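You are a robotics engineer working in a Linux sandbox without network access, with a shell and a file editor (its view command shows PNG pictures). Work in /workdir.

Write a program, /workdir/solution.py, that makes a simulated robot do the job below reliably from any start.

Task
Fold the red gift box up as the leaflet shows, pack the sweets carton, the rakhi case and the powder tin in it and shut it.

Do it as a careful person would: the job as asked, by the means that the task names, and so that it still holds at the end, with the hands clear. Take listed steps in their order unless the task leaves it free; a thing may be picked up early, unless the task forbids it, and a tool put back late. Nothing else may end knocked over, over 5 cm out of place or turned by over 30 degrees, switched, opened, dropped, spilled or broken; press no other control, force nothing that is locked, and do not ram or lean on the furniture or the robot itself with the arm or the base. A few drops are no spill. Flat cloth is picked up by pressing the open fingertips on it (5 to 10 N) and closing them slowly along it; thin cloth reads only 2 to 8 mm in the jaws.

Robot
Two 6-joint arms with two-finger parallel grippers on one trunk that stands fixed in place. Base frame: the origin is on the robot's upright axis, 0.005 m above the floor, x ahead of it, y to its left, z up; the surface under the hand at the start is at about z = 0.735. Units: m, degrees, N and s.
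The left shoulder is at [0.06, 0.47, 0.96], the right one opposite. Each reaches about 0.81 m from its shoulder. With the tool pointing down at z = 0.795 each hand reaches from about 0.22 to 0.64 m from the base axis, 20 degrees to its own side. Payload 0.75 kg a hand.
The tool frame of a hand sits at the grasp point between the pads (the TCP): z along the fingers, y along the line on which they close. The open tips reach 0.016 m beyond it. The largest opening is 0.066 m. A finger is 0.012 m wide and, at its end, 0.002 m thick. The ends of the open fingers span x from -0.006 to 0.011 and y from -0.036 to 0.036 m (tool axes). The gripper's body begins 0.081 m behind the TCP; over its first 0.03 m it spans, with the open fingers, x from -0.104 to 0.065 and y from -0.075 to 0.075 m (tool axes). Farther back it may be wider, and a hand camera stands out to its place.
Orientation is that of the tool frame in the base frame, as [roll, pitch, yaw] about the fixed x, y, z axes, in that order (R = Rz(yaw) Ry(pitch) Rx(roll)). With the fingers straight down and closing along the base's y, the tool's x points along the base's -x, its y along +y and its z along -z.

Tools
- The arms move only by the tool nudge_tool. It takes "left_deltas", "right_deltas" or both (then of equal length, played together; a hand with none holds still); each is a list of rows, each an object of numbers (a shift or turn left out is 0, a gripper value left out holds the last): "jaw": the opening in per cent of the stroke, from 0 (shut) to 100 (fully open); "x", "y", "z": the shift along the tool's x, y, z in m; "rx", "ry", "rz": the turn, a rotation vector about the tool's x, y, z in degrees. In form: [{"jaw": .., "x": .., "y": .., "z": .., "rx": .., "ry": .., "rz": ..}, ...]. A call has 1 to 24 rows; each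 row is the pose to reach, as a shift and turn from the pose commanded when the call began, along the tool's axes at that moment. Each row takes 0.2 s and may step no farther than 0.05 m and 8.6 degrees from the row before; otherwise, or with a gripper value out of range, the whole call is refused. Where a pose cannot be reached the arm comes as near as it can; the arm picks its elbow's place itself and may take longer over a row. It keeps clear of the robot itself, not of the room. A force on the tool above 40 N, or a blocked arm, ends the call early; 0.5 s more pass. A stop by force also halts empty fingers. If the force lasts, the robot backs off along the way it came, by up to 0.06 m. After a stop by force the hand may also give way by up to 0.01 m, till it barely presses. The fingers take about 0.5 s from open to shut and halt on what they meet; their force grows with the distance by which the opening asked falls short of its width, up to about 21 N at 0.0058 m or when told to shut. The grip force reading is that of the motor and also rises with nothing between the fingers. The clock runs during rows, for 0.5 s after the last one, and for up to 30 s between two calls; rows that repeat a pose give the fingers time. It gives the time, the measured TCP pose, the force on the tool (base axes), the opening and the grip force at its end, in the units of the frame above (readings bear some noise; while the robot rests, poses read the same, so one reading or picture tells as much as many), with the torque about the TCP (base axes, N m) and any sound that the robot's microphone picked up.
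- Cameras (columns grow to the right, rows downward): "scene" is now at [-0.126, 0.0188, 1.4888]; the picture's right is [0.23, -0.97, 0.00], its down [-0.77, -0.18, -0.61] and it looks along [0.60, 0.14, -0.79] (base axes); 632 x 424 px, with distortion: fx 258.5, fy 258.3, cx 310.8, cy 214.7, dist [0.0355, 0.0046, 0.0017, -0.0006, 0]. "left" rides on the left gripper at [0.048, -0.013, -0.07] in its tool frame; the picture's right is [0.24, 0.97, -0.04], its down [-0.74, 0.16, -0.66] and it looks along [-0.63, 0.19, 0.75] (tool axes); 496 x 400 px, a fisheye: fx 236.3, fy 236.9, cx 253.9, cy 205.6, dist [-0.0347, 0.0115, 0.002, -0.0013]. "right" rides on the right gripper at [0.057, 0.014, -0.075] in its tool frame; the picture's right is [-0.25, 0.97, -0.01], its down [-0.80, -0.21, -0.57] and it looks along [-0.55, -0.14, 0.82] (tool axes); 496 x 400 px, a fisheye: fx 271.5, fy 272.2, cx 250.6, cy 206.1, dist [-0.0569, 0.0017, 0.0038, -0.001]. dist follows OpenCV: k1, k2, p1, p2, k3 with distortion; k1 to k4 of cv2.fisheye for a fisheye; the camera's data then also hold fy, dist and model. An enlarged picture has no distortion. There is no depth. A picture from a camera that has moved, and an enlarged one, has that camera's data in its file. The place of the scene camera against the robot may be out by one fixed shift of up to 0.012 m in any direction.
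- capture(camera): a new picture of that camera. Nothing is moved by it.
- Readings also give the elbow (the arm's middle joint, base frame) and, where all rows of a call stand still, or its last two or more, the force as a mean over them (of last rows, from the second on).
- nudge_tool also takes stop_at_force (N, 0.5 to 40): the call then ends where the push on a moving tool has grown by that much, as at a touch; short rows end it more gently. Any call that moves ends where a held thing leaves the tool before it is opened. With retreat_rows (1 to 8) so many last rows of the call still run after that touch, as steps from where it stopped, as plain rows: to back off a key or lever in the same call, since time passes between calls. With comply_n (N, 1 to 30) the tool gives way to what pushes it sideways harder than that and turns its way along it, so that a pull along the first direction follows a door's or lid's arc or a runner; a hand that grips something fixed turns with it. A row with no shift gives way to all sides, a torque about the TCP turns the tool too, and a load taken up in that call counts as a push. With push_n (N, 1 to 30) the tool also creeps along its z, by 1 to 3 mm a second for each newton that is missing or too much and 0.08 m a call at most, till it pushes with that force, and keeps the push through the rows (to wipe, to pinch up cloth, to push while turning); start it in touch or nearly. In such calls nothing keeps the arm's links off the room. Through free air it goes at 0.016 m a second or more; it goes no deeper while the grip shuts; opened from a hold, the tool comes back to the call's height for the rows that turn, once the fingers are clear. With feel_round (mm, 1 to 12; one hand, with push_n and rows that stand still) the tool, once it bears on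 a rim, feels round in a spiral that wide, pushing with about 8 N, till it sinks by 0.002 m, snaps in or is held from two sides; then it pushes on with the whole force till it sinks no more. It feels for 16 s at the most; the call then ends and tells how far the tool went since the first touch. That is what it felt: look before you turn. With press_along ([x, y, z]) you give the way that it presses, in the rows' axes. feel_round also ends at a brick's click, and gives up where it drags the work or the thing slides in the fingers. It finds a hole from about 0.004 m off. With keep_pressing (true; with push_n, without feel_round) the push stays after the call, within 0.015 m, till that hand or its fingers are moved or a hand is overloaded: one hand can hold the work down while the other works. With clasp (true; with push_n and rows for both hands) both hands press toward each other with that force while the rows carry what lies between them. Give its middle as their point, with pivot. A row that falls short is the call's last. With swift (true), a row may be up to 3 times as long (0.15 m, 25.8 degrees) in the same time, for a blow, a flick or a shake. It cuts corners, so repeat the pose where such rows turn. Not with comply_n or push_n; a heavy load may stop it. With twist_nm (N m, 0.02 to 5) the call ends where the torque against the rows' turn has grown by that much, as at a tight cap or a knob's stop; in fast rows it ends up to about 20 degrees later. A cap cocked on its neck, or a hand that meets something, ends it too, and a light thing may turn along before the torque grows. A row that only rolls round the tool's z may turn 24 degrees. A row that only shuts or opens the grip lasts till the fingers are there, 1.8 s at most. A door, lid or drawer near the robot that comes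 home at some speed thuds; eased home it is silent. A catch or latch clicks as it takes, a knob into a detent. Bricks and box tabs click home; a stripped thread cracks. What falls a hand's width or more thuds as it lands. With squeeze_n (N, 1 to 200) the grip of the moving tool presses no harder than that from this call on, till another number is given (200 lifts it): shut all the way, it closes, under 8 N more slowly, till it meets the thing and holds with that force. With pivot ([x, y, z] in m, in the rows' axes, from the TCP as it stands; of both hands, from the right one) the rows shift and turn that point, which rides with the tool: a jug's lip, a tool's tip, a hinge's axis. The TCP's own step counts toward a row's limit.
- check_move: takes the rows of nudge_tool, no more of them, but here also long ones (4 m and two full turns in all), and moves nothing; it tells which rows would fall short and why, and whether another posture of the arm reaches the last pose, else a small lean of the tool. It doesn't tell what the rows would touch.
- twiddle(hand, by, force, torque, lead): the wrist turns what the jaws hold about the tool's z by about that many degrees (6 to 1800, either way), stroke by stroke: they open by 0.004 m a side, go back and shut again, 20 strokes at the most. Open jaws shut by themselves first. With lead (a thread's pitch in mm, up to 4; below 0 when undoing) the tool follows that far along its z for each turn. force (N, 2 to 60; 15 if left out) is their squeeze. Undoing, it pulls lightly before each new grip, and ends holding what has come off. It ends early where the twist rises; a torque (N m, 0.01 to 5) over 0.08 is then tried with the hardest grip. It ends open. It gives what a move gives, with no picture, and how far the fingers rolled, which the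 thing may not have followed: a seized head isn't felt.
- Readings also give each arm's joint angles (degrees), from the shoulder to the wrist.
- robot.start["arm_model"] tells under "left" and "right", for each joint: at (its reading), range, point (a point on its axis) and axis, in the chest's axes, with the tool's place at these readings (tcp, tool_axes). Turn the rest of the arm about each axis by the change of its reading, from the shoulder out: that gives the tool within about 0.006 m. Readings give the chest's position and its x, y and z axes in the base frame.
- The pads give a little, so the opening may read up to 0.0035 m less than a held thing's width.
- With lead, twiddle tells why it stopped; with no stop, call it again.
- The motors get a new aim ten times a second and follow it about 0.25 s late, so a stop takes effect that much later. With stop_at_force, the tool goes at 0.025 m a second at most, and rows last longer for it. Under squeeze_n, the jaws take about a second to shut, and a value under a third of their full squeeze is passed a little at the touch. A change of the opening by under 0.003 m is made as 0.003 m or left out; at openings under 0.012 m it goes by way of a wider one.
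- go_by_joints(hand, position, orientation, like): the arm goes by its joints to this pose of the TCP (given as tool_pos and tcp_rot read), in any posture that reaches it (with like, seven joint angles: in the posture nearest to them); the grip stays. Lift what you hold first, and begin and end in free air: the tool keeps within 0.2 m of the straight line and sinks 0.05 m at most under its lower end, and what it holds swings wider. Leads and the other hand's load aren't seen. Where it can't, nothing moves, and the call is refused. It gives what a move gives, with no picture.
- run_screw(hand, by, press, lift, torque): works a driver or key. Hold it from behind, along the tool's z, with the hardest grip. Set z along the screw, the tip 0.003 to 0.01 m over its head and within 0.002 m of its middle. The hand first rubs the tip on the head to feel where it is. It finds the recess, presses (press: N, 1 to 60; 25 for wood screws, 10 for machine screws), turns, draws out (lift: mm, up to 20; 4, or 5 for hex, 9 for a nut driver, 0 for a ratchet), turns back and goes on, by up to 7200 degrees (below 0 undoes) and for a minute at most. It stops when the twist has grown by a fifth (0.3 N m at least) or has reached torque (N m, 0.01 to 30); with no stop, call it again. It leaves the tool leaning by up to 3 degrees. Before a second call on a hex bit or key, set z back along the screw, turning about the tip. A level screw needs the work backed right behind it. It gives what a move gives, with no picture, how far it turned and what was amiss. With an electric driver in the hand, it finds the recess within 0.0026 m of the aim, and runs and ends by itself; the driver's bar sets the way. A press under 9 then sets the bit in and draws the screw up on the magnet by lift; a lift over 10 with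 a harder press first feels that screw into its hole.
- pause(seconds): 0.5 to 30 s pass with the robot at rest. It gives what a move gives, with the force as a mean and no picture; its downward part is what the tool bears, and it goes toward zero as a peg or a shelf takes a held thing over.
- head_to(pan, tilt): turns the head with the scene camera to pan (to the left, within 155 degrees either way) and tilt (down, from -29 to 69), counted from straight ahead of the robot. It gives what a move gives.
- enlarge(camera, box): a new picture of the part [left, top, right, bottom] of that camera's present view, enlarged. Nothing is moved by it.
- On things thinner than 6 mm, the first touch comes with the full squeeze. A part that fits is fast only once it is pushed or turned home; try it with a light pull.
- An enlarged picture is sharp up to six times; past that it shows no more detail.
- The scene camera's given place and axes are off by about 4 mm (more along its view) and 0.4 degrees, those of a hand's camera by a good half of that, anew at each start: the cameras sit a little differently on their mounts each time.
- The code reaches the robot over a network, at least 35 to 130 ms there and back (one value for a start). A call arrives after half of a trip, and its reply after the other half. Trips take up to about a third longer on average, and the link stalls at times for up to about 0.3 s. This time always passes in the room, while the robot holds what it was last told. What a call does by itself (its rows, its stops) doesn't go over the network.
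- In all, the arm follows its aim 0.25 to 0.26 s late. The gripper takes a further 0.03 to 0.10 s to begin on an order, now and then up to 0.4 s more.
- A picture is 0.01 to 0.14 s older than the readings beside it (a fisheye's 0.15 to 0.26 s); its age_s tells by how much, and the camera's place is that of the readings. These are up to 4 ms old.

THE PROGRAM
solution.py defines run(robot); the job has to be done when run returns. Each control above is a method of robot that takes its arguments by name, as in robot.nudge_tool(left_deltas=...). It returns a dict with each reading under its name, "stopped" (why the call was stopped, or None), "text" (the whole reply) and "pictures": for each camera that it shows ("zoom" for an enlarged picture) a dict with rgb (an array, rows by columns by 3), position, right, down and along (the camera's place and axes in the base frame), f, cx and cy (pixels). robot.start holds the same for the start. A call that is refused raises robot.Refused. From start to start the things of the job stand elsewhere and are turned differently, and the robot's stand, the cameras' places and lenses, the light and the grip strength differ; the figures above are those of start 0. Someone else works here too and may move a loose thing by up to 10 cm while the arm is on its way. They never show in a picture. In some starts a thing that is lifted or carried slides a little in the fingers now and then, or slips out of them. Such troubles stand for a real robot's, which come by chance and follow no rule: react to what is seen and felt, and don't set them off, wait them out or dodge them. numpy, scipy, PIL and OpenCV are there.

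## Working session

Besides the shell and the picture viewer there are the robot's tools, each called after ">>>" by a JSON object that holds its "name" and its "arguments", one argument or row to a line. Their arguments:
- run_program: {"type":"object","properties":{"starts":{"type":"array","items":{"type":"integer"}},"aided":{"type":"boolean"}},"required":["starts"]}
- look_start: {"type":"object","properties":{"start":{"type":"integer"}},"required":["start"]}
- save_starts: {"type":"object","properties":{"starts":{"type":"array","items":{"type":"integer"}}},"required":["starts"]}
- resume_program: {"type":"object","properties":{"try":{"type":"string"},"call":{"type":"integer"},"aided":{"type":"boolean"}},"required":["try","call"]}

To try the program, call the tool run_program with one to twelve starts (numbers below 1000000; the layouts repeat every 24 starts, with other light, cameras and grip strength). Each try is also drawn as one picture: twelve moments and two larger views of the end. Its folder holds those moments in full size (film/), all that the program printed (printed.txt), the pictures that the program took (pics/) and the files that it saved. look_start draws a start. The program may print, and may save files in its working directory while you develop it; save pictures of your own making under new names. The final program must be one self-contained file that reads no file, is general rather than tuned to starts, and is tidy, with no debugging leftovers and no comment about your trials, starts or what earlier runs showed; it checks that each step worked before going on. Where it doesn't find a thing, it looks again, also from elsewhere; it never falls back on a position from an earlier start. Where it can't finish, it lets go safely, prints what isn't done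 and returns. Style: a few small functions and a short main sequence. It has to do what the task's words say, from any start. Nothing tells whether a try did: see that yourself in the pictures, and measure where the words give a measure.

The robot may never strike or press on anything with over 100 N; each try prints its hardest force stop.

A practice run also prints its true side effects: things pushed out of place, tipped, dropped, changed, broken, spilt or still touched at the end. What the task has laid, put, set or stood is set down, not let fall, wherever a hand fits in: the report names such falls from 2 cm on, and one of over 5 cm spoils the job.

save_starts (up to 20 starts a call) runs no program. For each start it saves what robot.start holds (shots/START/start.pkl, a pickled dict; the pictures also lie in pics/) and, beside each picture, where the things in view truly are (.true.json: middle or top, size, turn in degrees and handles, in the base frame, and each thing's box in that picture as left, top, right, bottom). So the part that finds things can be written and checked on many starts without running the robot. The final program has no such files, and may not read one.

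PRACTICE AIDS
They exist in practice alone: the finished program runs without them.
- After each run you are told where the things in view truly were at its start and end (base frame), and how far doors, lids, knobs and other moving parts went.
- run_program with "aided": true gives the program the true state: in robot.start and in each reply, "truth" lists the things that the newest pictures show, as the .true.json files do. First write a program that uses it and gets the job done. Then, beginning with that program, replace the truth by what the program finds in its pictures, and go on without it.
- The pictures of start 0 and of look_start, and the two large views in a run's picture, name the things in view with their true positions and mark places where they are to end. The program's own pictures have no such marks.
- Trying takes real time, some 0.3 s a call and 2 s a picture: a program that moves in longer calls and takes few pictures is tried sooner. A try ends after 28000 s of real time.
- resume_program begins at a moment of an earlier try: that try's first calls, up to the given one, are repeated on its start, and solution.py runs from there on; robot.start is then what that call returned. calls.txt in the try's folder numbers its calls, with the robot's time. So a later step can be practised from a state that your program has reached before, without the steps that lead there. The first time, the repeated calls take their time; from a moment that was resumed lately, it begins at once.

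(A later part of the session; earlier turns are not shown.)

>>> {"name": "run_program", "arguments": {
  "starts": [720,721,722,723,724,725]
}}

```text
start 720: the program ran to its end; ended at 1150 s after 609 calls; force stops 0; side effects: none; picture: runs/115_start720/film.png
truly, at the start (base frame, m): red gift box middle [0.392, -0.141, 0.736], turned -170.0 degrees; sweets carton middle [0.325, 0.17, 0.755], turned 86.0 degrees; red gift box inside top [0.392, -0.143, 0.737], turned -170.0 degrees; rakhi case middle [0.399, 0.114, 0.754], turned 105.0 degrees; powder tin middle [0.504, 0.105, 0.755], turned 9.0 degrees; small project board middle [0.41, 0.135, 0.741], turned 84.0 degrees; red gift box inner wall middle [0.364, 0.013, 0.736], turned to -0.0 degrees (shut 90.0, open 0.0); red gift box wall top middle [0.369, -0.014, 0.736], turned to -0.1 degrees (shut 90.0, open 0.0); red gift box front wall middle [0.374, -0.042, 0.736], turned to 0.0 degrees (shut 90.0, open 0.0); red gift box right side middle [0.277, -0.162, 0.736], turned to -0.0 degrees (shut 90.0, open 0.0); red gift box left front ear middle [0.489, -0.021, 0.736], turned to 0.0 degrees (shut 90.0, open 0.0); red gift box right back ear middle [0.295, -0.26, 0.736], turned to 0.0 degrees (shut 90.0, open 0.0); red gift box right front ear middle [0.259, -0.062, 0.736], turned to -0.0 degrees (shut 90.0, open 0.0); red gift box back wall middle [0.41, -0.241, 0.736], turned to 0.0 degrees (shut 90.0, open 0.0); red gift box left side middle [0.507, -0.121, 0.736], turned to 0.1 degrees (shut 90.0, open 0.0); red gift box right lid wing middle [0.321, -0.359, 0.736], turned to 0.0 degrees (shut 90.0, open 0.0)
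truly, at the end (base frame, m): red gift box middle [0.364, -0.255, 0.736], turned -177.0 degrees; sweets carton middle [0.368, -0.291, 0.747], turned 3.0 degrees; red gift box inside top [0.364, -0.256, 0.737], turned -177.0 degrees; rakhi case middle [0.332, -0.234, 0.746], turned 2.0 degrees; powder tin middle [0.398, -0.227, 0.746], turned 102.0 degrees; red gift box right back ear middle [0.304, -0.33, 0.762], turned to 89.5 degrees (shut 90.0, open 0.0); red gift box back wall middle [0.368, -0.33, 0.762], turned to 88.1 degrees (shut 90.0, open 0.0); red gift box left back ear middle [0.431, -0.324, 0.762], turned to 89.5 degrees (shut 90.0, open 0.0); red gift box right lid wing middle [0.276, -0.261, 0.767], turned to 88.9 degrees (shut 90.0, open 0.0); red gift box lid middle [0.364, -0.26, 0.787], turned to 92.2 degrees (shut 90.0, open 0.0); red gift box right side middle [0.273, -0.259, 0.762], turned to 89.3 degrees (shut 90.0, open 0.0)
truly, parts that move: red gift box inner wall turns from 90 (shut) to 0 (open) degrees: -0 at the start, -0 to 126.1 on the way, 89.1 at the end; red gift box wall top turns from 90 (shut) to 0 (open) degrees: -0.1 at the start, -4.2 to 91.1 on the way, 90.1 at the end; red gift box front wall turns from 90 (shut) to 0 (open) degrees: 0 at the start, -2.2 to 90.6 on the way, 89.5 at the end; red gift box right side turns from 90 (shut) to 0 (open) degrees: -0 at the start, -0 to 144.6 on the way, 89.3 at the end; red gift box left front ear turns from 90 (shut) to 0 (open) degrees: 0 at the start, -7.9 to 142.7 on the way, 89.6 at the end; red gift box right back ear turns from 90 (shut) to 0 (open) degrees: 0 at the start, -14 to 142.6 on the way, 89.5 at the end; red gift box right front ear turns from 90 (shut) to 0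 (open) degrees: -0 at the start, -14 to 143.3 on the way, 89.6 at the end; red gift box back wall turns from 90 (shut) to 0 (open) degrees: 0 at the start, -2.2 to 90.5 on the way, 88.1 at the end
The box is folded, packed and shut.

start 721: the program ran to its end; ended at 1202 s after 656 calls; force stops 0; side effects: none; picture: runs/115_start721/film.png
truly, at the start (base frame, m): red gift box middle [0.356, -0.074, 0.744], turned 150.0 degrees; sweets carton middle [0.368, 0.365, 0.762], turned -173.0 degrees; red gift box inside top [0.355, -0.075, 0.745], turned 150.0 degrees; rakhi case middle [0.362, 0.275, 0.76], turned -155.0 degrees; powder tin middle [0.373, 0.184, 0.761], turned 105.0 degrees; red gift box front wall middle [0.407, 0.013, 0.744], turned to -0.0 degrees (shut 90.0, open 0.0); red gift box wall top middle [0.421, 0.037, 0.744], turned to -0.0 degrees (shut 90.0, open 0.0); red gift box right side middle [0.255, -0.015, 0.744], turned to 0.0 degrees (shut 90.0, open 0.0); red gift box right front ear middle [0.306, 0.072, 0.744], turned to -0.0 degrees (shut 90.0, open 0.0); red gift box inner wall middle [0.435, 0.061, 0.744], turned to -0.0 degrees (shut 90.0, open 0.0); red gift box back wall middle [0.305, -0.161, 0.744], turned to -0.0 degrees (shut 90.0, open 0.0); red gift box left side middle [0.457, -0.133, 0.744], turned to -0.0 degrees (shut 90.0, open 0.0); red gift box left front ear middle [0.508, -0.045, 0.744], turned to -0.0 degrees (shut 90.0, open 0.0); red gift box right back ear middle [0.205, -0.102, 0.744], turned to 0.0 degrees (shut 90.0, open 0.0); red gift box left back ear middle [0.407, -0.219, 0.744], turned to 0.0 degrees (shut 90.0, open 0.0); small project board middle [0.366, 0.289,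 0.747], turned 6.0 degrees
truly, at the end (base frame, m): red gift box middle [0.361, -0.2, 0.744], turned -174.0 degrees; sweets carton middle [0.362, -0.238, 0.755], turned -174.0 degrees; red gift box inside top [0.361, -0.201, 0.745], turned -174.0 degrees; rakhi case middle [0.329, -0.174, 0.753], turned -84.0 degrees; powder tin middle [0.393, -0.171, 0.754], turned 22.0 degrees; small project board middle [0.366, 0.289, 0.747], turned 6.0 degrees; red gift box right back ear middle [0.306, -0.279, 0.77], turned to 89.5 degrees (shut 90.0, open 0.0); red gift box back wall middle [0.37, -0.275, 0.77], turned to 87.7 degrees (shut 90.0, open 0.0)
truly, parts that move: red gift box front wall turns from 90 (shut) to 0 (open) degrees: -0 at the start, -5.6 to 91.3 on the way, 89.5 at the end; red gift box wall top turns from 90 (shut) to 0 (open) degrees: -0 at the start, -4.7 to 92 on the way, 90.8 at the end; red gift box right side turns from 90 (shut) to 0 (open) degrees: 0 at the start, 0 to 141.5 on the way, 89.3 at the end; red gift box right front ear turns from 90 (shut) to 0 (open) degrees: -0 at the start, -7.9 to 142.6 on the way, 89.6 at the end; red gift box inner wall turns from 90 (shut) to 0 (open) degrees: -0 at the start, -3.6 to 126.4 on the way, 88.4 at the end; red gift box back wall turns from 90 (shut) to 0 (open) degrees: -0 at the start, -2.2 to 90.5 on the way, 87.7 at the end; red gift box left side turns from 90 (shut) to 0 (open) degrees: -0 at the start, -0 to 143.1 on the way, 89.3 at the end; red gift box left front ear turns from 90 (shut) to 0 (open) degrees: -0 at the start, -11 to 143.2 on the way, 89.6 at the end
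The box is folded, packed and shut.

start 722: the program ran to its end; ended at 1034 s after 570 calls; force stops 0; side effects: none; picture: runs/115_start722/film.png
truly, at the start (base frame, m): red gift box middle [0.39, -0.144, 0.749], turned 159.0 degrees; sweets carton middle [0.426, 0.279, 0.768], turned 176.0 degrees; red gift box inside top [0.39, -0.146, 0.75], turned 159.0 degrees; rakhi case middle [0.433, 0.182, 0.766], turned 115.0 degrees; powder tin middle [0.46, 0.099, 0.766], turned 164.0 degrees; red gift box right side middle [0.281, -0.103, 0.749], turned to -0.0 degrees (shut 90.0, open 0.0); red gift box right back ear middle [0.246, -0.196, 0.749], turned to 0.0 degrees (shut 90.0, open 0.0); red gift box back wall middle [0.354, -0.238, 0.749], turned to -0.0 degrees (shut 90.0, open 0.0); red gift box right front ear middle [0.317, -0.008, 0.749], turned to -0.0 degrees (shut 90.0, open 0.0); red gift box front wall middle [0.426, -0.05, 0.749], turned to -0.0 degrees (shut 90.0, open 0.0); red gift box right lid wing middle [0.218, -0.294, 0.749], turned to 0.0 degrees (shut 90.0, open 0.0); red gift box lid middle [0.32, -0.329, 0.749], turned to 0.0 degrees (shut 90.0, open 0.0); red gift box wall top middle [0.436, -0.024, 0.749], turned to -0.0 degrees (shut 90.0, open 0.0); red gift box left side middle [0.5, -0.186, 0.749], turned to -0.0 degrees (shut 90.0, open 0.0); red gift box left back ear middle [0.464, -0.279, 0.749], turned to 0.0 degrees (shut 90.0, open 0.0); red gift box inner wall middle [0.446, 0.002, 0.749], turned to -0.0 degrees (shut 90.0, open 0.0)
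truly, at the end (base frame, m): red gift box middle [0.352, -0.261, 0.749], turned -178.0 degrees; sweets carton middle [0.352, -0.297, 0.761], turned -178.0 degrees; red gift box inside top [0.352, -0.262, 0.75], turned -178.0 degrees; rakhi case middle [0.319, -0.235, 0.759], turned -179.0 degrees; powder tin middle [0.386, -0.234, 0.759], turned -102.0 degrees; red gift box right back ear middle [0.291, -0.335, 0.775], turned to 89.5 degrees (shut 90.0, open 0.0); red gift box back wall middle [0.354, -0.337, 0.775], turned to 87.7 degrees (shut 90.0, open 0.0); red gift box left back ear middle [0.418, -0.331, 0.775], turned to 89.5 degrees (shut 90.0, open 0.0); red gift box lid middle [0.352, -0.267, 0.8], turned to 92.8 degrees (shut 90.0, open 0.0); red gift box right lid wing middle [0.264, -0.266, 0.78], turned to 88.7 degrees (shut 90.0, open 0.0); red gift box right side middle [0.261, -0.264, 0.775], turned to 89.5 degrees (shut 90.0, open 0.0)
truly, parts that move: red gift box right side turns from 90 (shut) to 0 (open) degrees: -0 at the start, -0 to 142.7 on the way, 89.5 at the end; red gift box right back ear turns from 90 (shut) to 0 (open) degrees: 0 at the start, -10.1 to 142.8 on the way, 89.5 at the end; red gift box back wall turns from 90 (shut) to 0 (open) degrees: -0 at the start, -2.1 to 90.5 on the way, 87.7 at the end; red gift box right front ear turns from 90 (shut) to 0 (open) degrees: -0 at the start, -10.2 to 142.9 on the way, 89.6 at the end; red gift box front wall turns from 90 (shut) to 0 (open) degrees: -0 at the start, -1.7 to 90.7 on the way, 89.5 at the end; red gift box right lid wing turns from 90 (shut) to 0 (open) degrees: 0 at the start, -2.3 to 150.9 on the way, 88.7 at the end; red gift box lid turns from 90 (shut)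 to 0 (open) degrees: 0 at the start, -1.1 to 92.8 on the way, 92.8 at the end; red gift box wall top turns from 90 (shut) to 0 (open) degrees: -0 at the start, -0.1 to 93.6 on the way, 92 at the end
The box is folded, packed and shut.

start 723: the program ran to its end; ended at 1035 s after 537 calls; force stops 5, the hardest at 46 N; side effects: none; picture: runs/115_start723/film.png
truly, at the start (base frame, m): red gift box middle [0.373, -0.228, 0.75], turned -167.0 degrees; sweets carton middle [0.387, 0.113, 0.767], turned -72.0 degrees; red gift box inside top [0.373, -0.229, 0.751], turned -167.0 degrees; rakhi case middle [0.481, 0.135, 0.767], turned 13.0 degrees; powder tin middle [0.561, 0.141, 0.768], turned 9.0 degrees; small project board middle [0.485, 0.121, 0.753], turned 96.0 degrees; red gift box inner wall middle [0.338, -0.075, 0.75], turned to -0.0 degrees (shut 90.0, open 0.0); red gift box wall top middle [0.344, -0.102, 0.75], turned to -0.0 degrees (shut 90.0, open 0.0); red gift box front wall middle [0.35, -0.13, 0.75], turned to -0.0 degrees (shut 90.0, open 0.0); red gift box right front ear middle [0.236, -0.155, 0.75], turned to -0.0 degrees (shut 90.0, open 0.0); red gift box right side middle [0.258, -0.254, 0.75], turned to -0.0 degrees (shut 90.0, open 0.0); red gift box left front ear middle [0.464, -0.103, 0.75], turned to -0.0 degrees (shut 90.0, open 0.0); red gift box back wall middle [0.395, -0.326, 0.75], turned to -0.0 degrees (shut 90.0, open 0.0); red gift box right back ear middle [0.281, -0.352, 0.75], turned to 0.0 degrees (shut 90.0, open 0.0); red gift box left side middle [0.487, -0.202, 0.75], turned to -0.0 degrees (shut 90.0, open 0.0); red gift box left back ear middle [0.509, -0.3, 0.75], turned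 to 0.0 degrees (shut 90.0, open 0.0)
truly, at the end (base frame, m): red gift box middle [0.388, -0.162, 0.75], turned 171.0 degrees; sweets carton middle [0.387, 0.113, 0.767], turned -72.0 degrees; red gift box inside top [0.388, -0.163, 0.751], turned 171.0 degrees; rakhi case middle [0.481, 0.135, 0.767], turned 13.0 degrees; powder tin middle [0.561, 0.141, 0.768], turned 9.0 degrees; red gift box lid flap middle [0.343, -0.449, 0.75], turned to 0.1 degrees (shut 90.0, open 0.0); red gift box right lid wing middle [0.25, -0.344, 0.75], turned to 1.3 degrees (shut 90.0, open 0.0); red gift box lid middle [0.357, -0.357, 0.75], turned to 0.0 degrees (shut 90.0, open 0.0); red gift box left lid wing middle [0.463, -0.378, 0.75], turned to 1.1 degrees (shut 90.0, open 0.0); red gift box right back ear middle [0.28, -0.247, 0.775], turned to -0.3 degrees (shut 90.0, open 0.0)
truly, parts that move: red gift box inner wall turns from 90 (shut) to 0 (open) degrees: -0 at the start, -0.1 to 125.4 on the way, 74.4 at the end; red gift box wall top turns from 90 (shut) to 0 (open) degrees: -0 at the start, -4.4 to 76.4 on the way, 30.7 at the end; red gift box front wall turns from 90 (shut) to 0 (open) degrees: -0 at the start, -0.8 to 90.6 on the way, 52 at the end; red gift box right front ear turns from 90 (shut) to 0 (open) degrees: -0 at the start, -13.2 to 143.1 on the way, 85 at the end; red gift box right side turns from 90 (shut) to 0 (open) degrees: -0 at the start, -0 to 144.1 on the way, 85.7 at the end; red gift box left front ear turns from 90 (shut) to 0 (open) degrees: -0 at the start, -8.9 to 142.1 on the way, 99.3 at the end; red gift box back wall turns from 90 (shut) to 0 (open) degrees: -0 at the start, -1.5 to 1.8 on the way, -0 at the end; red gift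 box right back ear turns from 90 (shut) to 0 (open) degrees: 0 at the start, -13.1 to 0 on the way, -0.3 at the end
Stopped because stopped in row 1 (right hand): the force on the tool passed its limit at 45 N (the readings are from after the stop); the commanded pose is now the measured one. Not done: raise and lock the front wall; turn the back ears in; raise the back wall and crease the lid; pack the gifts; shut the lid

start 724: the program ran to its end; ended at 1221 s after 651 calls; force stops 0; side effects: none; picture: runs/115_start724/film.png
truly, at the start (base frame, m): red gift box middle [0.362, -0.171, 0.747], turned -176.0 degrees; sweets carton middle [0.493, 0.121, 0.764], turned -141.0 degrees; red gift box inside top [0.362, -0.172, 0.748], turned -176.0 degrees; rakhi case middle [0.394, 0.128, 0.764], turned 72.0 degrees; powder tin middle [0.327, 0.168, 0.764], turned 132.0 degrees; red gift box front wall middle [0.356, -0.07, 0.747], turned to -0.0 degrees (shut 90.0, open 0.0); red gift box wall top middle [0.354, -0.042, 0.747], turned to -0.0 degrees (shut 90.0, open 0.0); small project board middle [0.4, 0.146, 0.75], turned -105.0 degrees; red gift box right front ear middle [0.239, -0.077, 0.747], turned to -0.0 degrees (shut 90.0, open 0.0); red gift box right side middle [0.245, -0.178, 0.747], turned to -0.0 degrees (shut 90.0, open 0.0); red gift box inner wall middle [0.352, -0.014, 0.747], turned to -0.0 degrees (shut 90.0, open 0.0); red gift box left front ear middle [0.472, -0.062, 0.747], turned to -0.0 degrees (shut 90.0, open 0.0); red gift box left side middle [0.479, -0.163, 0.747], turned to -0.0 degrees (shut 90.0, open 0.0); red gift box back wall middle [0.368, -0.271, 0.747], turned to -0.0 degrees (shut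 90.0, open 0.0); red gift box right back ear middle [0.252, -0.278, 0.747], turned to 0.0 degrees (shut 90.0, open 0.0); red gift box left back ear middle [0.485, -0.263, 0.747], turned to 0.0 degrees (shut 90.0, open 0.0)
truly, at the end (base frame, m): red gift box middle [0.351, -0.261, 0.747], turned -179.0 degrees; sweets carton middle [0.357, -0.296, 0.758], turned -180.0 degrees; red gift box inside top [0.351, -0.262, 0.748], turned -179.0 degrees; rakhi case middle [0.321, -0.232, 0.758], turned 90.0 degrees; powder tin middle [0.388, -0.233, 0.758], turned 44.0 degrees; red gift box right back ear middle [0.288, -0.335, 0.773], turned to 89.8 degrees (shut 90.0, open 0.0); red gift box back wall middle [0.352, -0.337, 0.773], turned to 88.0 degrees (shut 90.0, open 0.0); red gift box left back ear middle [0.416, -0.332, 0.773], turned to 89.8 degrees (shut 90.0, open 0.0); red gift box lid middle [0.351, -0.267, 0.798], turned to 92.6 degrees (shut 90.0, open 0.0); red gift box right lid wing middle [0.263, -0.265, 0.778], turned to 89.1 degrees (shut 90.0, open 0.0); red gift box right side middle [0.259, -0.263, 0.773], turned to 89.3 degrees (shut 90.0, open 0.0)
truly, parts that move: red gift box front wall turns from 90 (shut) to 0 (open) degrees: -0 at the start, -2.3 to 90.6 on the way, 89.5 at the end; red gift box wall top turns from 90 (shut) to 0 (open) degrees: -0 at the start, -4.1 to 91.5 on the way, 89.3 at the end; red gift box right front ear turns from 90 (shut) to 0 (open) degrees: -0 at the start, -18 to 142.8 on the way, 89.6 at the end; red gift box right side turns from 90 (shut) to 0 (open) degrees: -0 at the start, -0 to 145.6 on the way, 89.3 at the end; red gift box inner wall turns from 90 (shut) to 0 (open) degrees: -0 at the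 start, -0 to 126.6 on the way, 89.9 at the end; red gift box left front ear turns from 90 (shut) to 0 (open) degrees: -0 at the start, -11.1 to 143.1 on the way, 89.6 at the end; red gift box left side turns from 90 (shut) to 0 (open) degrees: -0 at the start, -0 to 143.1 on the way, 89.3 at the end; red gift box back wall turns from 90 (shut) to 0 (open) degrees: -0 at the start, -2.1 to 90.5 on the way, 88 at the end
The box is folded, packed and shut.

start 725: the program ran to its end; ended at 1220 s after 639 calls; force stops 0; side effects: none; picture: runs/115_start725/film.png
truly, at the start (base frame, m): red gift box middle [0.456, -0.101, 0.742], turned -160.0 degrees; sweets carton middle [0.316, 0.284, 0.759], turned 86.0 degrees; red gift box inside top [0.457, -0.102, 0.743], turned -160.0 degrees; rakhi case middle [0.424, 0.261, 0.758], turned 84.0 degrees; powder tin middle [0.492, 0.231, 0.759], turned 166.0 degrees; small project board middle [0.418, 0.271, 0.745], turned 81.0 degrees; red gift box right front ear middle [0.312, -0.046, 0.742], turned to -0.0 degrees (shut 90.0, open 0.0); red gift box right side middle [0.346, -0.141, 0.742], turned to -0.0 degrees (shut 90.0, open 0.0); red gift box inner wall middle [0.402, 0.046, 0.742], turned to -0.0 degrees (shut 90.0, open 0.0); red gift box front wall middle [0.421, -0.006, 0.742], turned to -0.0 degrees (shut 90.0, open 0.0); red gift box wall top middle [0.412, 0.02, 0.742], turned to -0.0 degrees (shut 90.0, open 0.0); red gift box right back ear middle [0.381, -0.235, 0.742], turned to 0.0 degrees (shut 90.0, open 0.0); red gift box left front ear middle [0.531, 0.035, 0.742], turned to -0.0 degrees (shut 90.0, open 0.0); red gift box back wall middle [0.491, -0.195, 0.742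], turned to -0.0 degrees (shut 90.0, open 0.0); red gift box left side middle [0.566, -0.061, 0.742], turned to -0.0 degrees (shut 90.0, open 0.0); red gift box right lid wing middle [0.425, -0.327, 0.742], turned to 0.0 degrees (shut 90.0, open 0.0)
truly, at the end (base frame, m): red gift box middle [0.439, -0.229, 0.742], turned 175.0 degrees; sweets carton middle [0.439, -0.264, 0.753], turned 175.0 degrees; red gift box inside top [0.439, -0.23, 0.743], turned 175.0 degrees; rakhi case middle [0.412, -0.197, 0.752], turned 84.0 degrees; powder tin middle [0.48, -0.208, 0.752], turned 71.0 degrees; red gift box right back ear middle [0.37, -0.295, 0.768], turned to 89.5 degrees (shut 90.0, open 0.0); red gift box back wall middle [0.432, -0.304, 0.768], turned to 87.6 degrees (shut 90.0, open 0.0); small project board middle [0.418, 0.271, 0.745], turned 81.0 degrees
truly, parts that move: red gift box right front ear turns from 90 (shut) to 0 (open) degrees: -0 at the start, -3.1 to 143.1 on the way, 89.6 at the end; red gift box right side turns from 90 (shut) to 0 (open) degrees: -0 at the start, -0 to 138.5 on the way, 89.5 at the end; red gift box inner wall turns from 90 (shut) to 0 (open) degrees: -0 at the start, -0.7 to 128.7 on the way, 85.6 at the end; red gift box front wall turns from 90 (shut) to 0 (open) degrees: -0 at the start, -4.4 to 90.6 on the way, 89.5 at the end; red gift box wall top turns from 90 (shut) to 0 (open) degrees: -0 at the start, -4.4 to 95.2 on the way, 93.6 at the end; red gift box right back ear turns from 90 (shut) to 0 (open) degrees: 0 at the start, -2.2 to 142.3 on the way, 89.5 at the end; red gift box left front ear turns from 90 (shut) to 0 (open) degrees: -0 at the start, -10.6 to 140.5 on the way, 89.6 at the end;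 red gift box back wall turns from 90 (shut) to 0 (open) degrees: -0 at the start, -2.3 to 88.2 on the way, 87.6 at the end
The box is folded, packed and shut.
```

```bash
cd /workdir && ls runs/115_start723 && cat runs/115_start723/printed.txt && ls runs/115_start723/pics | wc -l && grep -n -i "stop" runs/115_start723/calls.txt | head -30
```

```text
calls.txt
film
film.png
pics
printed.txt
solution.py
Stopped because stopped in row 1 (right hand): the force on the tool passed its limit at 45 N (the readings are from after the stop); the commanded pose is now the measured one. Not done: raise and lock the front wall; turn the back ears in; raise the back wall and crease the lid; pack the gifts; shut the lid
300
```

```bash
cd /workdir && cat src/f_fold.py
```

```text
# ---------------------------------------------------------------- folding

WALL = 52


def rocking(name, y, inset, tilt, opening=66, height=0):
    """Jaws astride a side, with the inner fingertip on the floor, some way in from the crease."""
    return pose(Y * y) @ SIDES[name] @ astride((0, -inset, CARD / 2 + height), opening, tilt)


def stroking(name, angle):
    if angle > STEEP:
        return Need("right", 50, [[rocking(name, y, 26, most * t, 66 - 50 * t) for t in np.linspace(0, 1, 5)]
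                                  for most, y in product((40, 30, 20), (0, -44, 44))], 1200)
    return Need("right", 50, [[rocking(name, y, 3, tilt, 50) for tilt in np.linspace(0, most, 5)]
                              for most, y in product((43, 36, 29), (0, -48, 48))], 1200)


def rock_side(rig, name, angle, way):
    """Pin the floor with one fingertip and rock the hand about it, so that the other finger takes a side up by its edge.

    A low side is squeezed so that its edge doesn't slip; a steep one is pushed on past upright."""
    extent, most, steep = WALL * np.cos(np.radians(angle)), min(lean_of(way[-1]), 36 + angle), angle > STEEP
    inset = min(35, 59 - extent) if steep else max(3, 7 - angle / 4)
    at, wide, down = partial(rocking, name, way[0][1, 3], inset), inset + extent + 7, -(22 if steep else 16) * Z
    rig.belief.expect(name, 86 if steep else 0.85 * angle + most / 2, 10)
    for ear in name.replace("side", "front ear"), name.replace("side", "back ear"):
        rig.belief.expect(ear, 0, 5 if steep else 0.01)
    follow(rig, "right", at(-1.9, wide, 45 + angle / 2), at(-1.9, wide, 12), jaw=wide)
    follow(rig, "right", at(-1.9, wide, 5), step=5)
    rig.settle("right")
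    follow(rig, "right", at(-1.9, wide), step=3, push=down)
    try:
        if steep:
            jaws = [inset + 19, 0.53 * inset / np.sin(np.radians(33 + most))]
            follow(rig, "right", at(min(most, 24), jaws[0]), at(most, jaws[1]), step=3, push=down, jaw=jaws, squeeze=9)
        else:
            path = [at(tilt, wide - 7 - tilt / 8) for tilt in np.r_[-1.9, -1.9:-0.1:10j, 2:14:5j, 17:most:7j]]
            follow(rig, "right", *path, step=4, push=down, jaw=wide - 16, squeeze=4.5)
        rig.wait(DWELL if steep else 4)
    finally:
        rig.grip("right", rig.opening("right") + 4, 9)
        tilt = min(lean_of(rig.aimed("right")), 35)
        follow(rig, "right", at(tilt, wide), step=4, push=down, jaw=[wide], squeeze=9)
        follow(rig, "right", at(tilt, wide, 25))


def raise_sides(rig):
    def angle():
        return max(0, rig.belief.angles[name])

    for name in sorted(SIDES, key=lambda side: choose(rig, stroking(side, 0), [rig.belief.box])[0]):
        make_room(rig, stroking(name, angle()))
        for _ in range(16):
            approach(rig, "right", raised(best_way(rig, stroking(name, angle()))[0], 45 + angle() / 2), 66, [name])
            if angle() > 82:
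                break
            try:
                if not make_room(rig, stroking(name, angle())):
                    rock_side(rig, name, angle(), best_way(rig, stroking(name, angle())))
            except Failed:
                let_go(rig)
        require(angle() > 76, f"the {name} doesn't stay up")


def ear_grips(name):
    side, end = np.sign(PANELS[name][1][2, :2])
    return [pose((122 * side, 118 * end, CARD / 2), np.c_[side * Y, -Z, -side * X] @ rot(Y * lean * side * end)) for lean in (20, 0)]


def ear_needs(rig, end):
    return {name: bending(name, ear_grips(name), rig.belief.angles, {name: 145}) for name in (f"far {end} ear", f"near {end} ear")}


def turn_ears(rig, end, hold):
    """Turn the two ears at one end in, to a little under a right angle, while the left hand holds the box."""
    needs = ear_needs(rig, end)
    make_room(rig, hold._replace(ways=hold.ways[:3]), *needs.values())
    rig.park("right")
    press(rig, hold, 14, [raised(T, height) for need in needs.values() for T in best_way(rig, need) for height in (0, 55)])
    for name in needs:
        side = PANELS[name][0]
        for peak in 143, 152, 160:
            if rig.belief.angles[name] < 74:
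                bend(rig, name, ear_grips(name), {name: peak, side: 90}, {name: 85, side: rig.belief.angles[side]})
        require(74 <= rig.belief.angles[name], f"the {name} doesn't stay in")
    rig.park("left")


def front_point(front, slope, radius, below=0, x=-50):
    """A point of the inner wall, which has some slope, when the front wall is raised by an angle."""
    return np.array([x, 74.5, CARD / 2]) + rot(X * front) @ Y * 57 + rot(X * slope) @ [0, radius, -below]


def holding_inner_wall(front, slope):
    return astride(front_point(front, slope, 29), 0, slope - 90)


def rolled(angle):
    return about(91 * X, Y * angle)


ROLL = 28
ON_INNER_WALL = Need("left", 0, [[pose((x, 168, CARD), attitude(azimuth, lean, roll))]
                                 for x, lean, azimuth, roll in product((0, -65, 65), (30, 18, 40), (-75, -100, -50), (0, 90, 45))])
TAKING_INNER_WALL = Need("left", 56, [[rolled(ROLL) @ astride((-50, 160, 3), 0, -58), holding_inner_wall(0, slope),
                                       holding_inner_wall(72, slope - 11)] for slope in (73, 65, 57)], 6000)
ON_FLOOR = Need("right", 66, [[astride((x, -105, CARD), 66)] for x in (-35, -15)])


def lifting(rig):
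    return Need("right", 36, [[rolled(angle) @ side_grip(rig, "near side", -20) for angle in (0, ROLL)]])


def bring_in_left(rig):
    """Bring the box to where both hands can work on its front, and calibrate the left arm there."""
    make_room(rig, TAKING_INNER_WALL, ON_FLOOR, lifting(rig), *ear_needs(rig, "front").values())
    rig.park("right")
    calibrate(rig, "left")


def take_inner_wall(rig):
    """The right hand lifts the box by its near side, so that the left one can pinch the inner wall and set the box down by it."""
    belief, grip = rig.belief, best_way(rig, lifting(rig))[0]
    approach(rig, "right", raised(grip, 55), 36)
    follow(rig, "right", grip, step=15)
    rig.grip("right", 0)
    follow(rig, "right", *[rolled(angle) @ grip for angle in np.linspace(0, ROLL, 5)], step=10)
    try:
        beneath = best_way(rig, TAKING_INNER_WALL)[0]
        rig.travel("left", belief.box @ pose(60 * Y) @ beneath, jaw=56)
        follow(rig, "left", beneath, step=15)
        follow(rig, "left", rolled(ROLL) @ astride((-50, 157, 12), 0, -58), step=5, jaw=[22])
        require(rig.grip("left", 0, 14) > 0.4, "the left hand missed the inner wall")
    except Failed:
        follow(rig, "left", pose((0, 60, 30)) @ inv(belief.box) @ rig.aimed("left"), jaw=50)
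        follow(rig, "right", rolled(ROLL / 2) @ grip, grip, step=10)
        raise
    rig.grip("right", 30)
    rig.withdraw("right", 50)
    follow(rig, "left", rolled(ROLL / 2) @ holding_inner_wall(0, 45), holding_inner_wall(0, 50), step=8)
    for name, angle in ("front", 2), ("rim", 2), ("inner", 45):
        belief.expect(name, angle, 2)
    rig.look(shift=10)


def raise_front(rig):
    """Carry the front wall up by the inner wall, so that it stays part way up."""
    if rig.belief.angles["front"] < 24:
        make_room(rig, TAKING_INNER_WALL, ON_FLOOR, lifting(rig))
        take_inner_wall(rig)
        press(rig, ON_FLOOR, 20)
        grip = astride(((inv(rig.belief.box) @ rig.aimed("left"))[0, 3], 160.4, CARD / 2), 0, -90)
        slope = 90 - lean_of(choose(rig, TAKING_INNER_WALL, [rig.belief.box])[1][1])
        follow(rig, "left", folded({"inner": slope})["inner"] @ grip, step=5, rest=12)
        rig.belief.expect("inner", slope - 3, 5)
        crease(rig, "left", "inner", grip, {"front": 72, "rim": 0, "inner": slope - 83}, {"front": 40, "rim": 0, "inner": slope - 58})
        rig.look("left", doubts=["front"])
    require(rig.belief.angles["front"] >= 24, "the front wall doesn't stay up")


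def curling(front, slope, radius, opening):
    """Open jaws with the upper fingertip behind the inner wall; the lower one stays clear of the box."""
    return astride(front_point(front, slope, radius, 1, -62), opening, -40)


def on_rim(x, lean, pitch=0):
    """Shut fingers that lie aslant on the front wall's rim, with the box pitched up on its front edge."""
    return astride([x, 60.25, -4.5] + rot(-X * pitch) @ Z * 53.5, 0, -lean)


CURL = (21, 21, 52), (28, 28, 40), (50, 70, 39), (66, 98, 39), (78, 128, 37), (83, 155, 34), (85, 178, 31), (86, 195, 29), (86, 215, 28)
CURL_OPENINGS = 20, 26, 52, 52, 52, 52, 52, 52, 52
CLAMPING = Need("right", 44, [[astride((62, 47, z), 44) for z in (95, 44, 25, 14, 4)]])
ON_CREST = Need("left", 0, slewed([raised(on_rim(-62, 48), 2)], (12, 24)), force=30)
ON_RIM = Need("left", 0, slewed([on_rim(-20, 52)], (0, 12, -12)) + slewed([on_rim(-45, 52)], (0, 12, 24)), force=15)
TRAY = {name: 89.7 for name in ("front", "rim", "inner", *SIDES, "far front ear", "near front ear")}


def roll_inner_wall(rig):
    """While the right hand pins the floor, the left one pushes the front wall up and the inner wall over the ears, and holds it there."""
    belief = rig.belief
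    bent = belief.angles["rim"] + belief.angles["inner"]
    curl = [curling(front, max(slope, front + bent), radius, opening) for (front, slope, radius), opening in zip(CURL, CURL_OPENINGS)]
    rolling = Need("left", 50, slewed(curl, (12, 24)))
    make_room(rig, rolling, ON_FLOOR, CLAMPING, ON_CREST)
    if not norm(rig.push["right"]):
        press(rig, ON_FLOOR, 20)
    curl = best_way(rig, rolling, best_way(rig, CLAMPING, curl[-1:]))
    approach(rig, "left", raised(curl[0], 10), CURL_OPENINGS[0])
    follow(rig, "left", *curl, jaw=CURL_OPENINGS, step=7)
    require(rig.lag("left") < 20, "the inner wall doesn't roll over")
    for name, angle, spread in ("front", 87, 5), ("rim", 12, 5), ("inner", 108, 15):
        belief.expect(name, angle, spread)


def pinch_inner_wall(rig):
    """The right hand takes the rolled wall over from the left one and pinches it against the ears."""
    belief, clamp = rig.belief, best_way(rig, CLAMPING)
    approach(rig, "right", clamp[0], CLAMPING.opening)
    aside = front_point(belief.angles["front"], 0, 0)[1] - 74.5
    above, touching, *depths = [pose(aside * Y) @ T for T in clamp]
    follow(rig, "right", above)
    rig.settle("right", 1.5)
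    follow(rig, "right", touching, step=8)
    require(rig.lag("right") < 8, "the inner wall is caught on the ears")
    follow(rig, "right", depths[0], step=6)
    if not rig.parked("left"):
        holding = inv(belief.box) @ rig.aimed("left")
        follow(rig, "left", pose((0, 8, 18)) @ holding, pose((0, 50, 60)) @ holding, jaw=rig.opening("left") + 6)
    for lower in depths[1:]:
        if rig.grip("right", 0) < 7:
            break
        rig.grip("right", rig.opening("right") + 5)
        follow(rig, "right", lower, step=4)
    require(3 < rig.grip("right", 0) < 9, "the inner wall doesn't go down")
    belief.x[:3] = apply(belief.box, (aside - 3) * Y)
    for name, angle in TRAY.items():
        belief.expect(name, angle, 1)


def latch(rig):
    """With the rolled wall pinched and pressed down, ease the pinch until the tabs spring into their slots."""
    crest = press(rig, ON_CREST, 10)
    for force, opening in product((26, 30, 20, 33), (7, 7.5, 6.5)):
        follow(rig, "left", crest, step=4, push=-force * Z, rest=3)
        rig.grip("right", opening)
        if rig.heard.count("click") > 1:
            return
        rig.grip("right", 0)
    require("click" in rig.heard, "the inner wall's tabs don't click home")


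def lock_front(rig):
    """Push the front wall up, roll the inner wall over the ears and click its tabs home."""
    if rig.belief.angles["front"] < 80:
        raise_front(rig)
        roll_inner_wall(rig)
        rig.heard = ""
    if "click" not in rig.heard:
        pinch_inner_wall(rig)
        latch(rig)
        rig.park("left")
        rig.grip("right", 26)
        rig.withdraw("right", 90)
        rig.look("right", doubts=["front"])
    require(rig.belief.angles["front"] >= 80, "the front wall sprang open")


FLAP_GRIP = pose((0, -293, CARD / 2), attitude(90, 90, -90))
PITCH = 18
LID_PEAK = {"back": 90, "lid": 30, "flap": 0}
TAKING_FLAP = Need("right", 50, [[pose(point, attitude(90, 55, -90)) for point in ((0, -340, 125), (0, -285, 56))]
                                 + [folded(angles)["flap"] @ FLAP_GRIP for angles in ({"back": 50, "lid": 17}, LID_PEAK)]])
WING_GRIPS = {name: [pose((122 * s, -234, CARD / 2), attitude(90 + s * lean, 90, 90)) for lean in (20, 10)]
              for name, s in (("far wing", 1), ("near wing", -1))}
WINGS = [bending(name, grips, {"back": 37, "lid": 16, name: 0}, {name: 153}) for name, grips in WING_GRIPS.items()]


def flap_end(belief):
    return apply(inv(belief.box) @ belief.frames["flap"], (0, -313.3, CARD / 2))


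def take_flap(rig):
    """The left hand tips the tray on its front edge, so that the right one can pinch the flap and let the tray down by it."""
    def pitched(angle):
        return pose((on_rim(0, 0, angle) - on_rim(0, 0))[:3, 3]) @ rim

    def pitch(*angles):
        for angle in angles:
            follow(rig, "left", pitched(angle), step=3, push=rot(-X * (max(angle, 3) - 3)) @ Z * -15)

    belief, angles = rig.belief, rig.belief.angles
    rig.travel("right", belief.box @ best_way(rig, TAKING_FLAP)[0], jaw=50)
    rim = press(rig, ON_RIM, 15)
    pitch(PITCH / 3, PITCH * 2 / 3, PITCH)
    for name, change in ("pitch", PITCH - 2), ("back", -3), ("lid", -1), ("flap", -1), ("far wing", 0), ("near wing", 0):
        belief.expect(name, angles.get(name, 0) + change, 3)
    rig.look("right")
    at_end = pose(flap_end(belief), attitude(90, 55, -90))
    belief.expect("pitch", 0, 0.01)
    require(at_end[2, 3] > 45, "the tray didn't tip")
    follow(rig, "right", at_end @ pose(-25 * Z), at_end @ pose(20 * Z), step=15)
    require(rig.grip("right", 0, 12) > 0.3, "the right hand missed the flap")
    for name, angle in ("back", angles["back"] + 10), ("lid", angles["lid"] + 3), ("flap", 22 - angles["back"] - angles["lid"]):
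        belief.expect(name, angle, 3)
    follow(rig, "left", raised(pitched(PITCH), 14), step=7)
    follow(rig, "right", folded(belief.angles)["flap"] @ FLAP_GRIP, step=8)
    follow(rig, "left", raised(pitched(3), 12), step=7)
    pitch(3, 0)


def raise_back(rig):
    """While the left hand holds the tray, carry the back wall up by the flap, so that it stays part way up."""
    belief = rig.belief
    if belief.angles["back"] < 24:
        make_room(rig, ON_RIM, TAKING_FLAP, *WINGS)
        rest = {"back": 42, "lid": max(17, belief.angles["lid"]), "flap": 0}
        if flap_end(belief)[2] < 90:
            take_flap(rig)
            crease(rig, "right", "flap", FLAP_GRIP, LID_PEAK, rest)
        else:
            press(rig, ON_RIM, 15)
            bend(rig, "flap", [FLAP_GRIP], LID_PEAK, rest)
        rig.look("right", doubts=["back"])
    require(belief.angles["back"] >= 24, "the back wall doesn't stay up")


def crease_lid(rig):
    """Fold the lid's wings and its flap in."""
    belief = rig.belief
    raise_back(rig)
    for name, enough in [("far wing", 85), ("near wing", 85), ("flap", 56)]:
        for more in 0, 6, 12:
            if belief.angles[name] < enough:
                if not norm(rig.push["left"]):
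                    make_room(rig, ON_RIM, *WINGS)
                    press(rig, ON_RIM, 15)
                lid = {key: belief.angles[key] for key in ("back", "lid")}
                if name == "flap":
                    bend(rig, name, [pose((20, -298, CARD / 2), attitude(90, 90, 90))],
                         {key: angle - 4 for key, angle in lid.items()} | {name: 108 + more}, lid | {name: 63})
                else:
                    bend(rig, name, WING_GRIPS[name], {name: 153 + more}, lid | {name: 90})
        require(belief.angles[name] >= enough - 6, f"the {name} doesn't stay in")
    rig.park("left")


def tucking(back, lid, flap, x=50):
    """Open jaws that span the lid's corner, one fingertip on the flap and the other finger on the lid."""
    point = apply(folded({"back": back, "lid": lid, "flap": flap})["flap"], (x, -296, 0))
    return astride(point, -58, min(50, 180 - back - lid - np.degrees(np.arcsin(27 * np.sin(np.radians(flap)) / 58))))


def on_lid(lid, tilt):
    return astride(apply(folded({"back": 90, "lid": lid})["lid"], (50, -212, 0)), 58, tilt)


def behind_lid(back, lid, radius):
    """Open jaws behind the lid, with the foremost fingertip on it at some distance from its crease."""
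    point = apply(folded({"back": back, "lid": lid})["lid"], (min(radius / 2, 50), -126.5 - radius, 0))
    return astride(point, -58, min(35, 180 - back - lid))


def carrying_over(rig):
    """The path that takes the lid over until its wings are in and the jaws span its corner.

    The fingertip slides down to the lid's foot to push the back wall up, or the wings would come down behind the back ears."""
    back, lid, flap = (rig.belief.angles[name] for name in ("back", "lid", "flap"))
    upright = max(back, 88 - lid)
    stages = [(back, lid - 15, 135), (back, lid, 125), ((back + upright) / 2, lid, 120), (upright, lid, 110), (upright, lid, 10),
              (45 + upright / 2, lid, 10), (90, lid, 10), (90, 30 + lid / 2, 55), (90, 53, 110), (90, 55, 155)]
    return [behind_lid(*stage) for stage in stages] + [tucking(90, 53, flap), tucking(90, 54, 100)]


LID_DOWN = 177.5
TIP_ON_RIM = Need("left", 0, [[pose((-62, 71, 53.5), attitude(azimuth, 36, 90))] for azimuth in (-60, -45)])
SHUTTING = [tucking(89, 60, 100), tucking(89, 78, 106), on_lid(90, 0)]


def slip_flap_in(rig):
    """Bend the flap under and lower it behind the front wall; if it catches on the rim, lift it and bend it further."""
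    stages = (88, 65, 114), (88, 71, 114), (87, 76, 113), (89, 79, 106)
    for further in 5, 9, 12:
        follow(rig, "right", tucking(89, 60, 110), *[pose(-further * Y) @ tucking(*stage) for stage in stages], step=6)
        if (rig.tip("right") - rig.aimed("right"))[2, 3] < 7:
            return follow(rig, "right", on_lid(78, 15), step=8)
    raise Failed("the flap doesn't go in")


def tuck(rig):
    """Carry the lid over by its corner, so that the wings slip in; bend the flap in behind the front wall; push the lid down."""
    path = carrying_over(rig)
    shutting = Need("right", 58, [[path[0] @ pose(-60 * Z), *path[1:], *SHUTTING]])
    make_room(rig, TIP_ON_RIM, shutting)
    way = best_way(rig, shutting, TIP_ON_RIM.ways[0])
    approach(rig, "right", way[0], 58, ["flap"])
    require(rig.belief.angles["flap"] > 45, "the flap has opened")
    rim = press(rig, TIP_ON_RIM, 16, way)
    path = carrying_over(rig)
    follow(rig, "right", path[0] @ pose(-40 * Z))
    follow(rig, "right", *path, step=8)
    require(rig.lag("right") < 12, "a wing is caught")
    slip_flap_in(rig)
    for name in "back", "lid", "flap", "far back ear", "near back ear":
        rig.belief.expect(name, 89, 2 if "ear" in name else 6)
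    follow(rig, "left", raised(rim, 7), pose((-30, 60, 47)) @ rim)
    follow(rig, "right", on_lid(90, 0), step=5, rest=3)
    rig.withdraw("right", 90)
    rig.park("left")


def sticks_out(x, name, views):
    """Whether a panel's edges show at any angle at which it would stand out of the shut box."""
    own = EDGE_PANEL == list(PANELS).index(name)
    options = [[find_edges(with_angles(x, option), view, 2) for view in views] for option in sweep(name)[:14]]
    return any(sum(own[found].sum() - 0.6 * own[expected].sum() for found, _, _, expected in edges) > 6 for edges in options)


def shut(rig):
    """Shut the lid, and see that it stays down with nothing sticking out."""
    belief = rig.belief
    if rig.retrying and belief.angles["back"] < 60:
        crease_lid(rig)
        for side in SIDES:
            make_room(rig, sliding(rig, [side]))
            slide(rig, belief.box, sliding(rig, [side]))
    if belief.angles["back"] + belief.angles["lid"] <= LID_DOWN:
        tuck(rig)
    rig.look("right", doubts=[sweep("back", "lid", flap=60), "lid"])
    require(belief.angles["back"] + belief.angles["lid"] > LID_DOWN, "the lid doesn't stay down")
    views = [rig.overview(), rig.view("right")]
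    for name in "flap", *WING_GRIPS:
        require(not sticks_out(belief.x, name, views), f"the {name} is outside the box")
```

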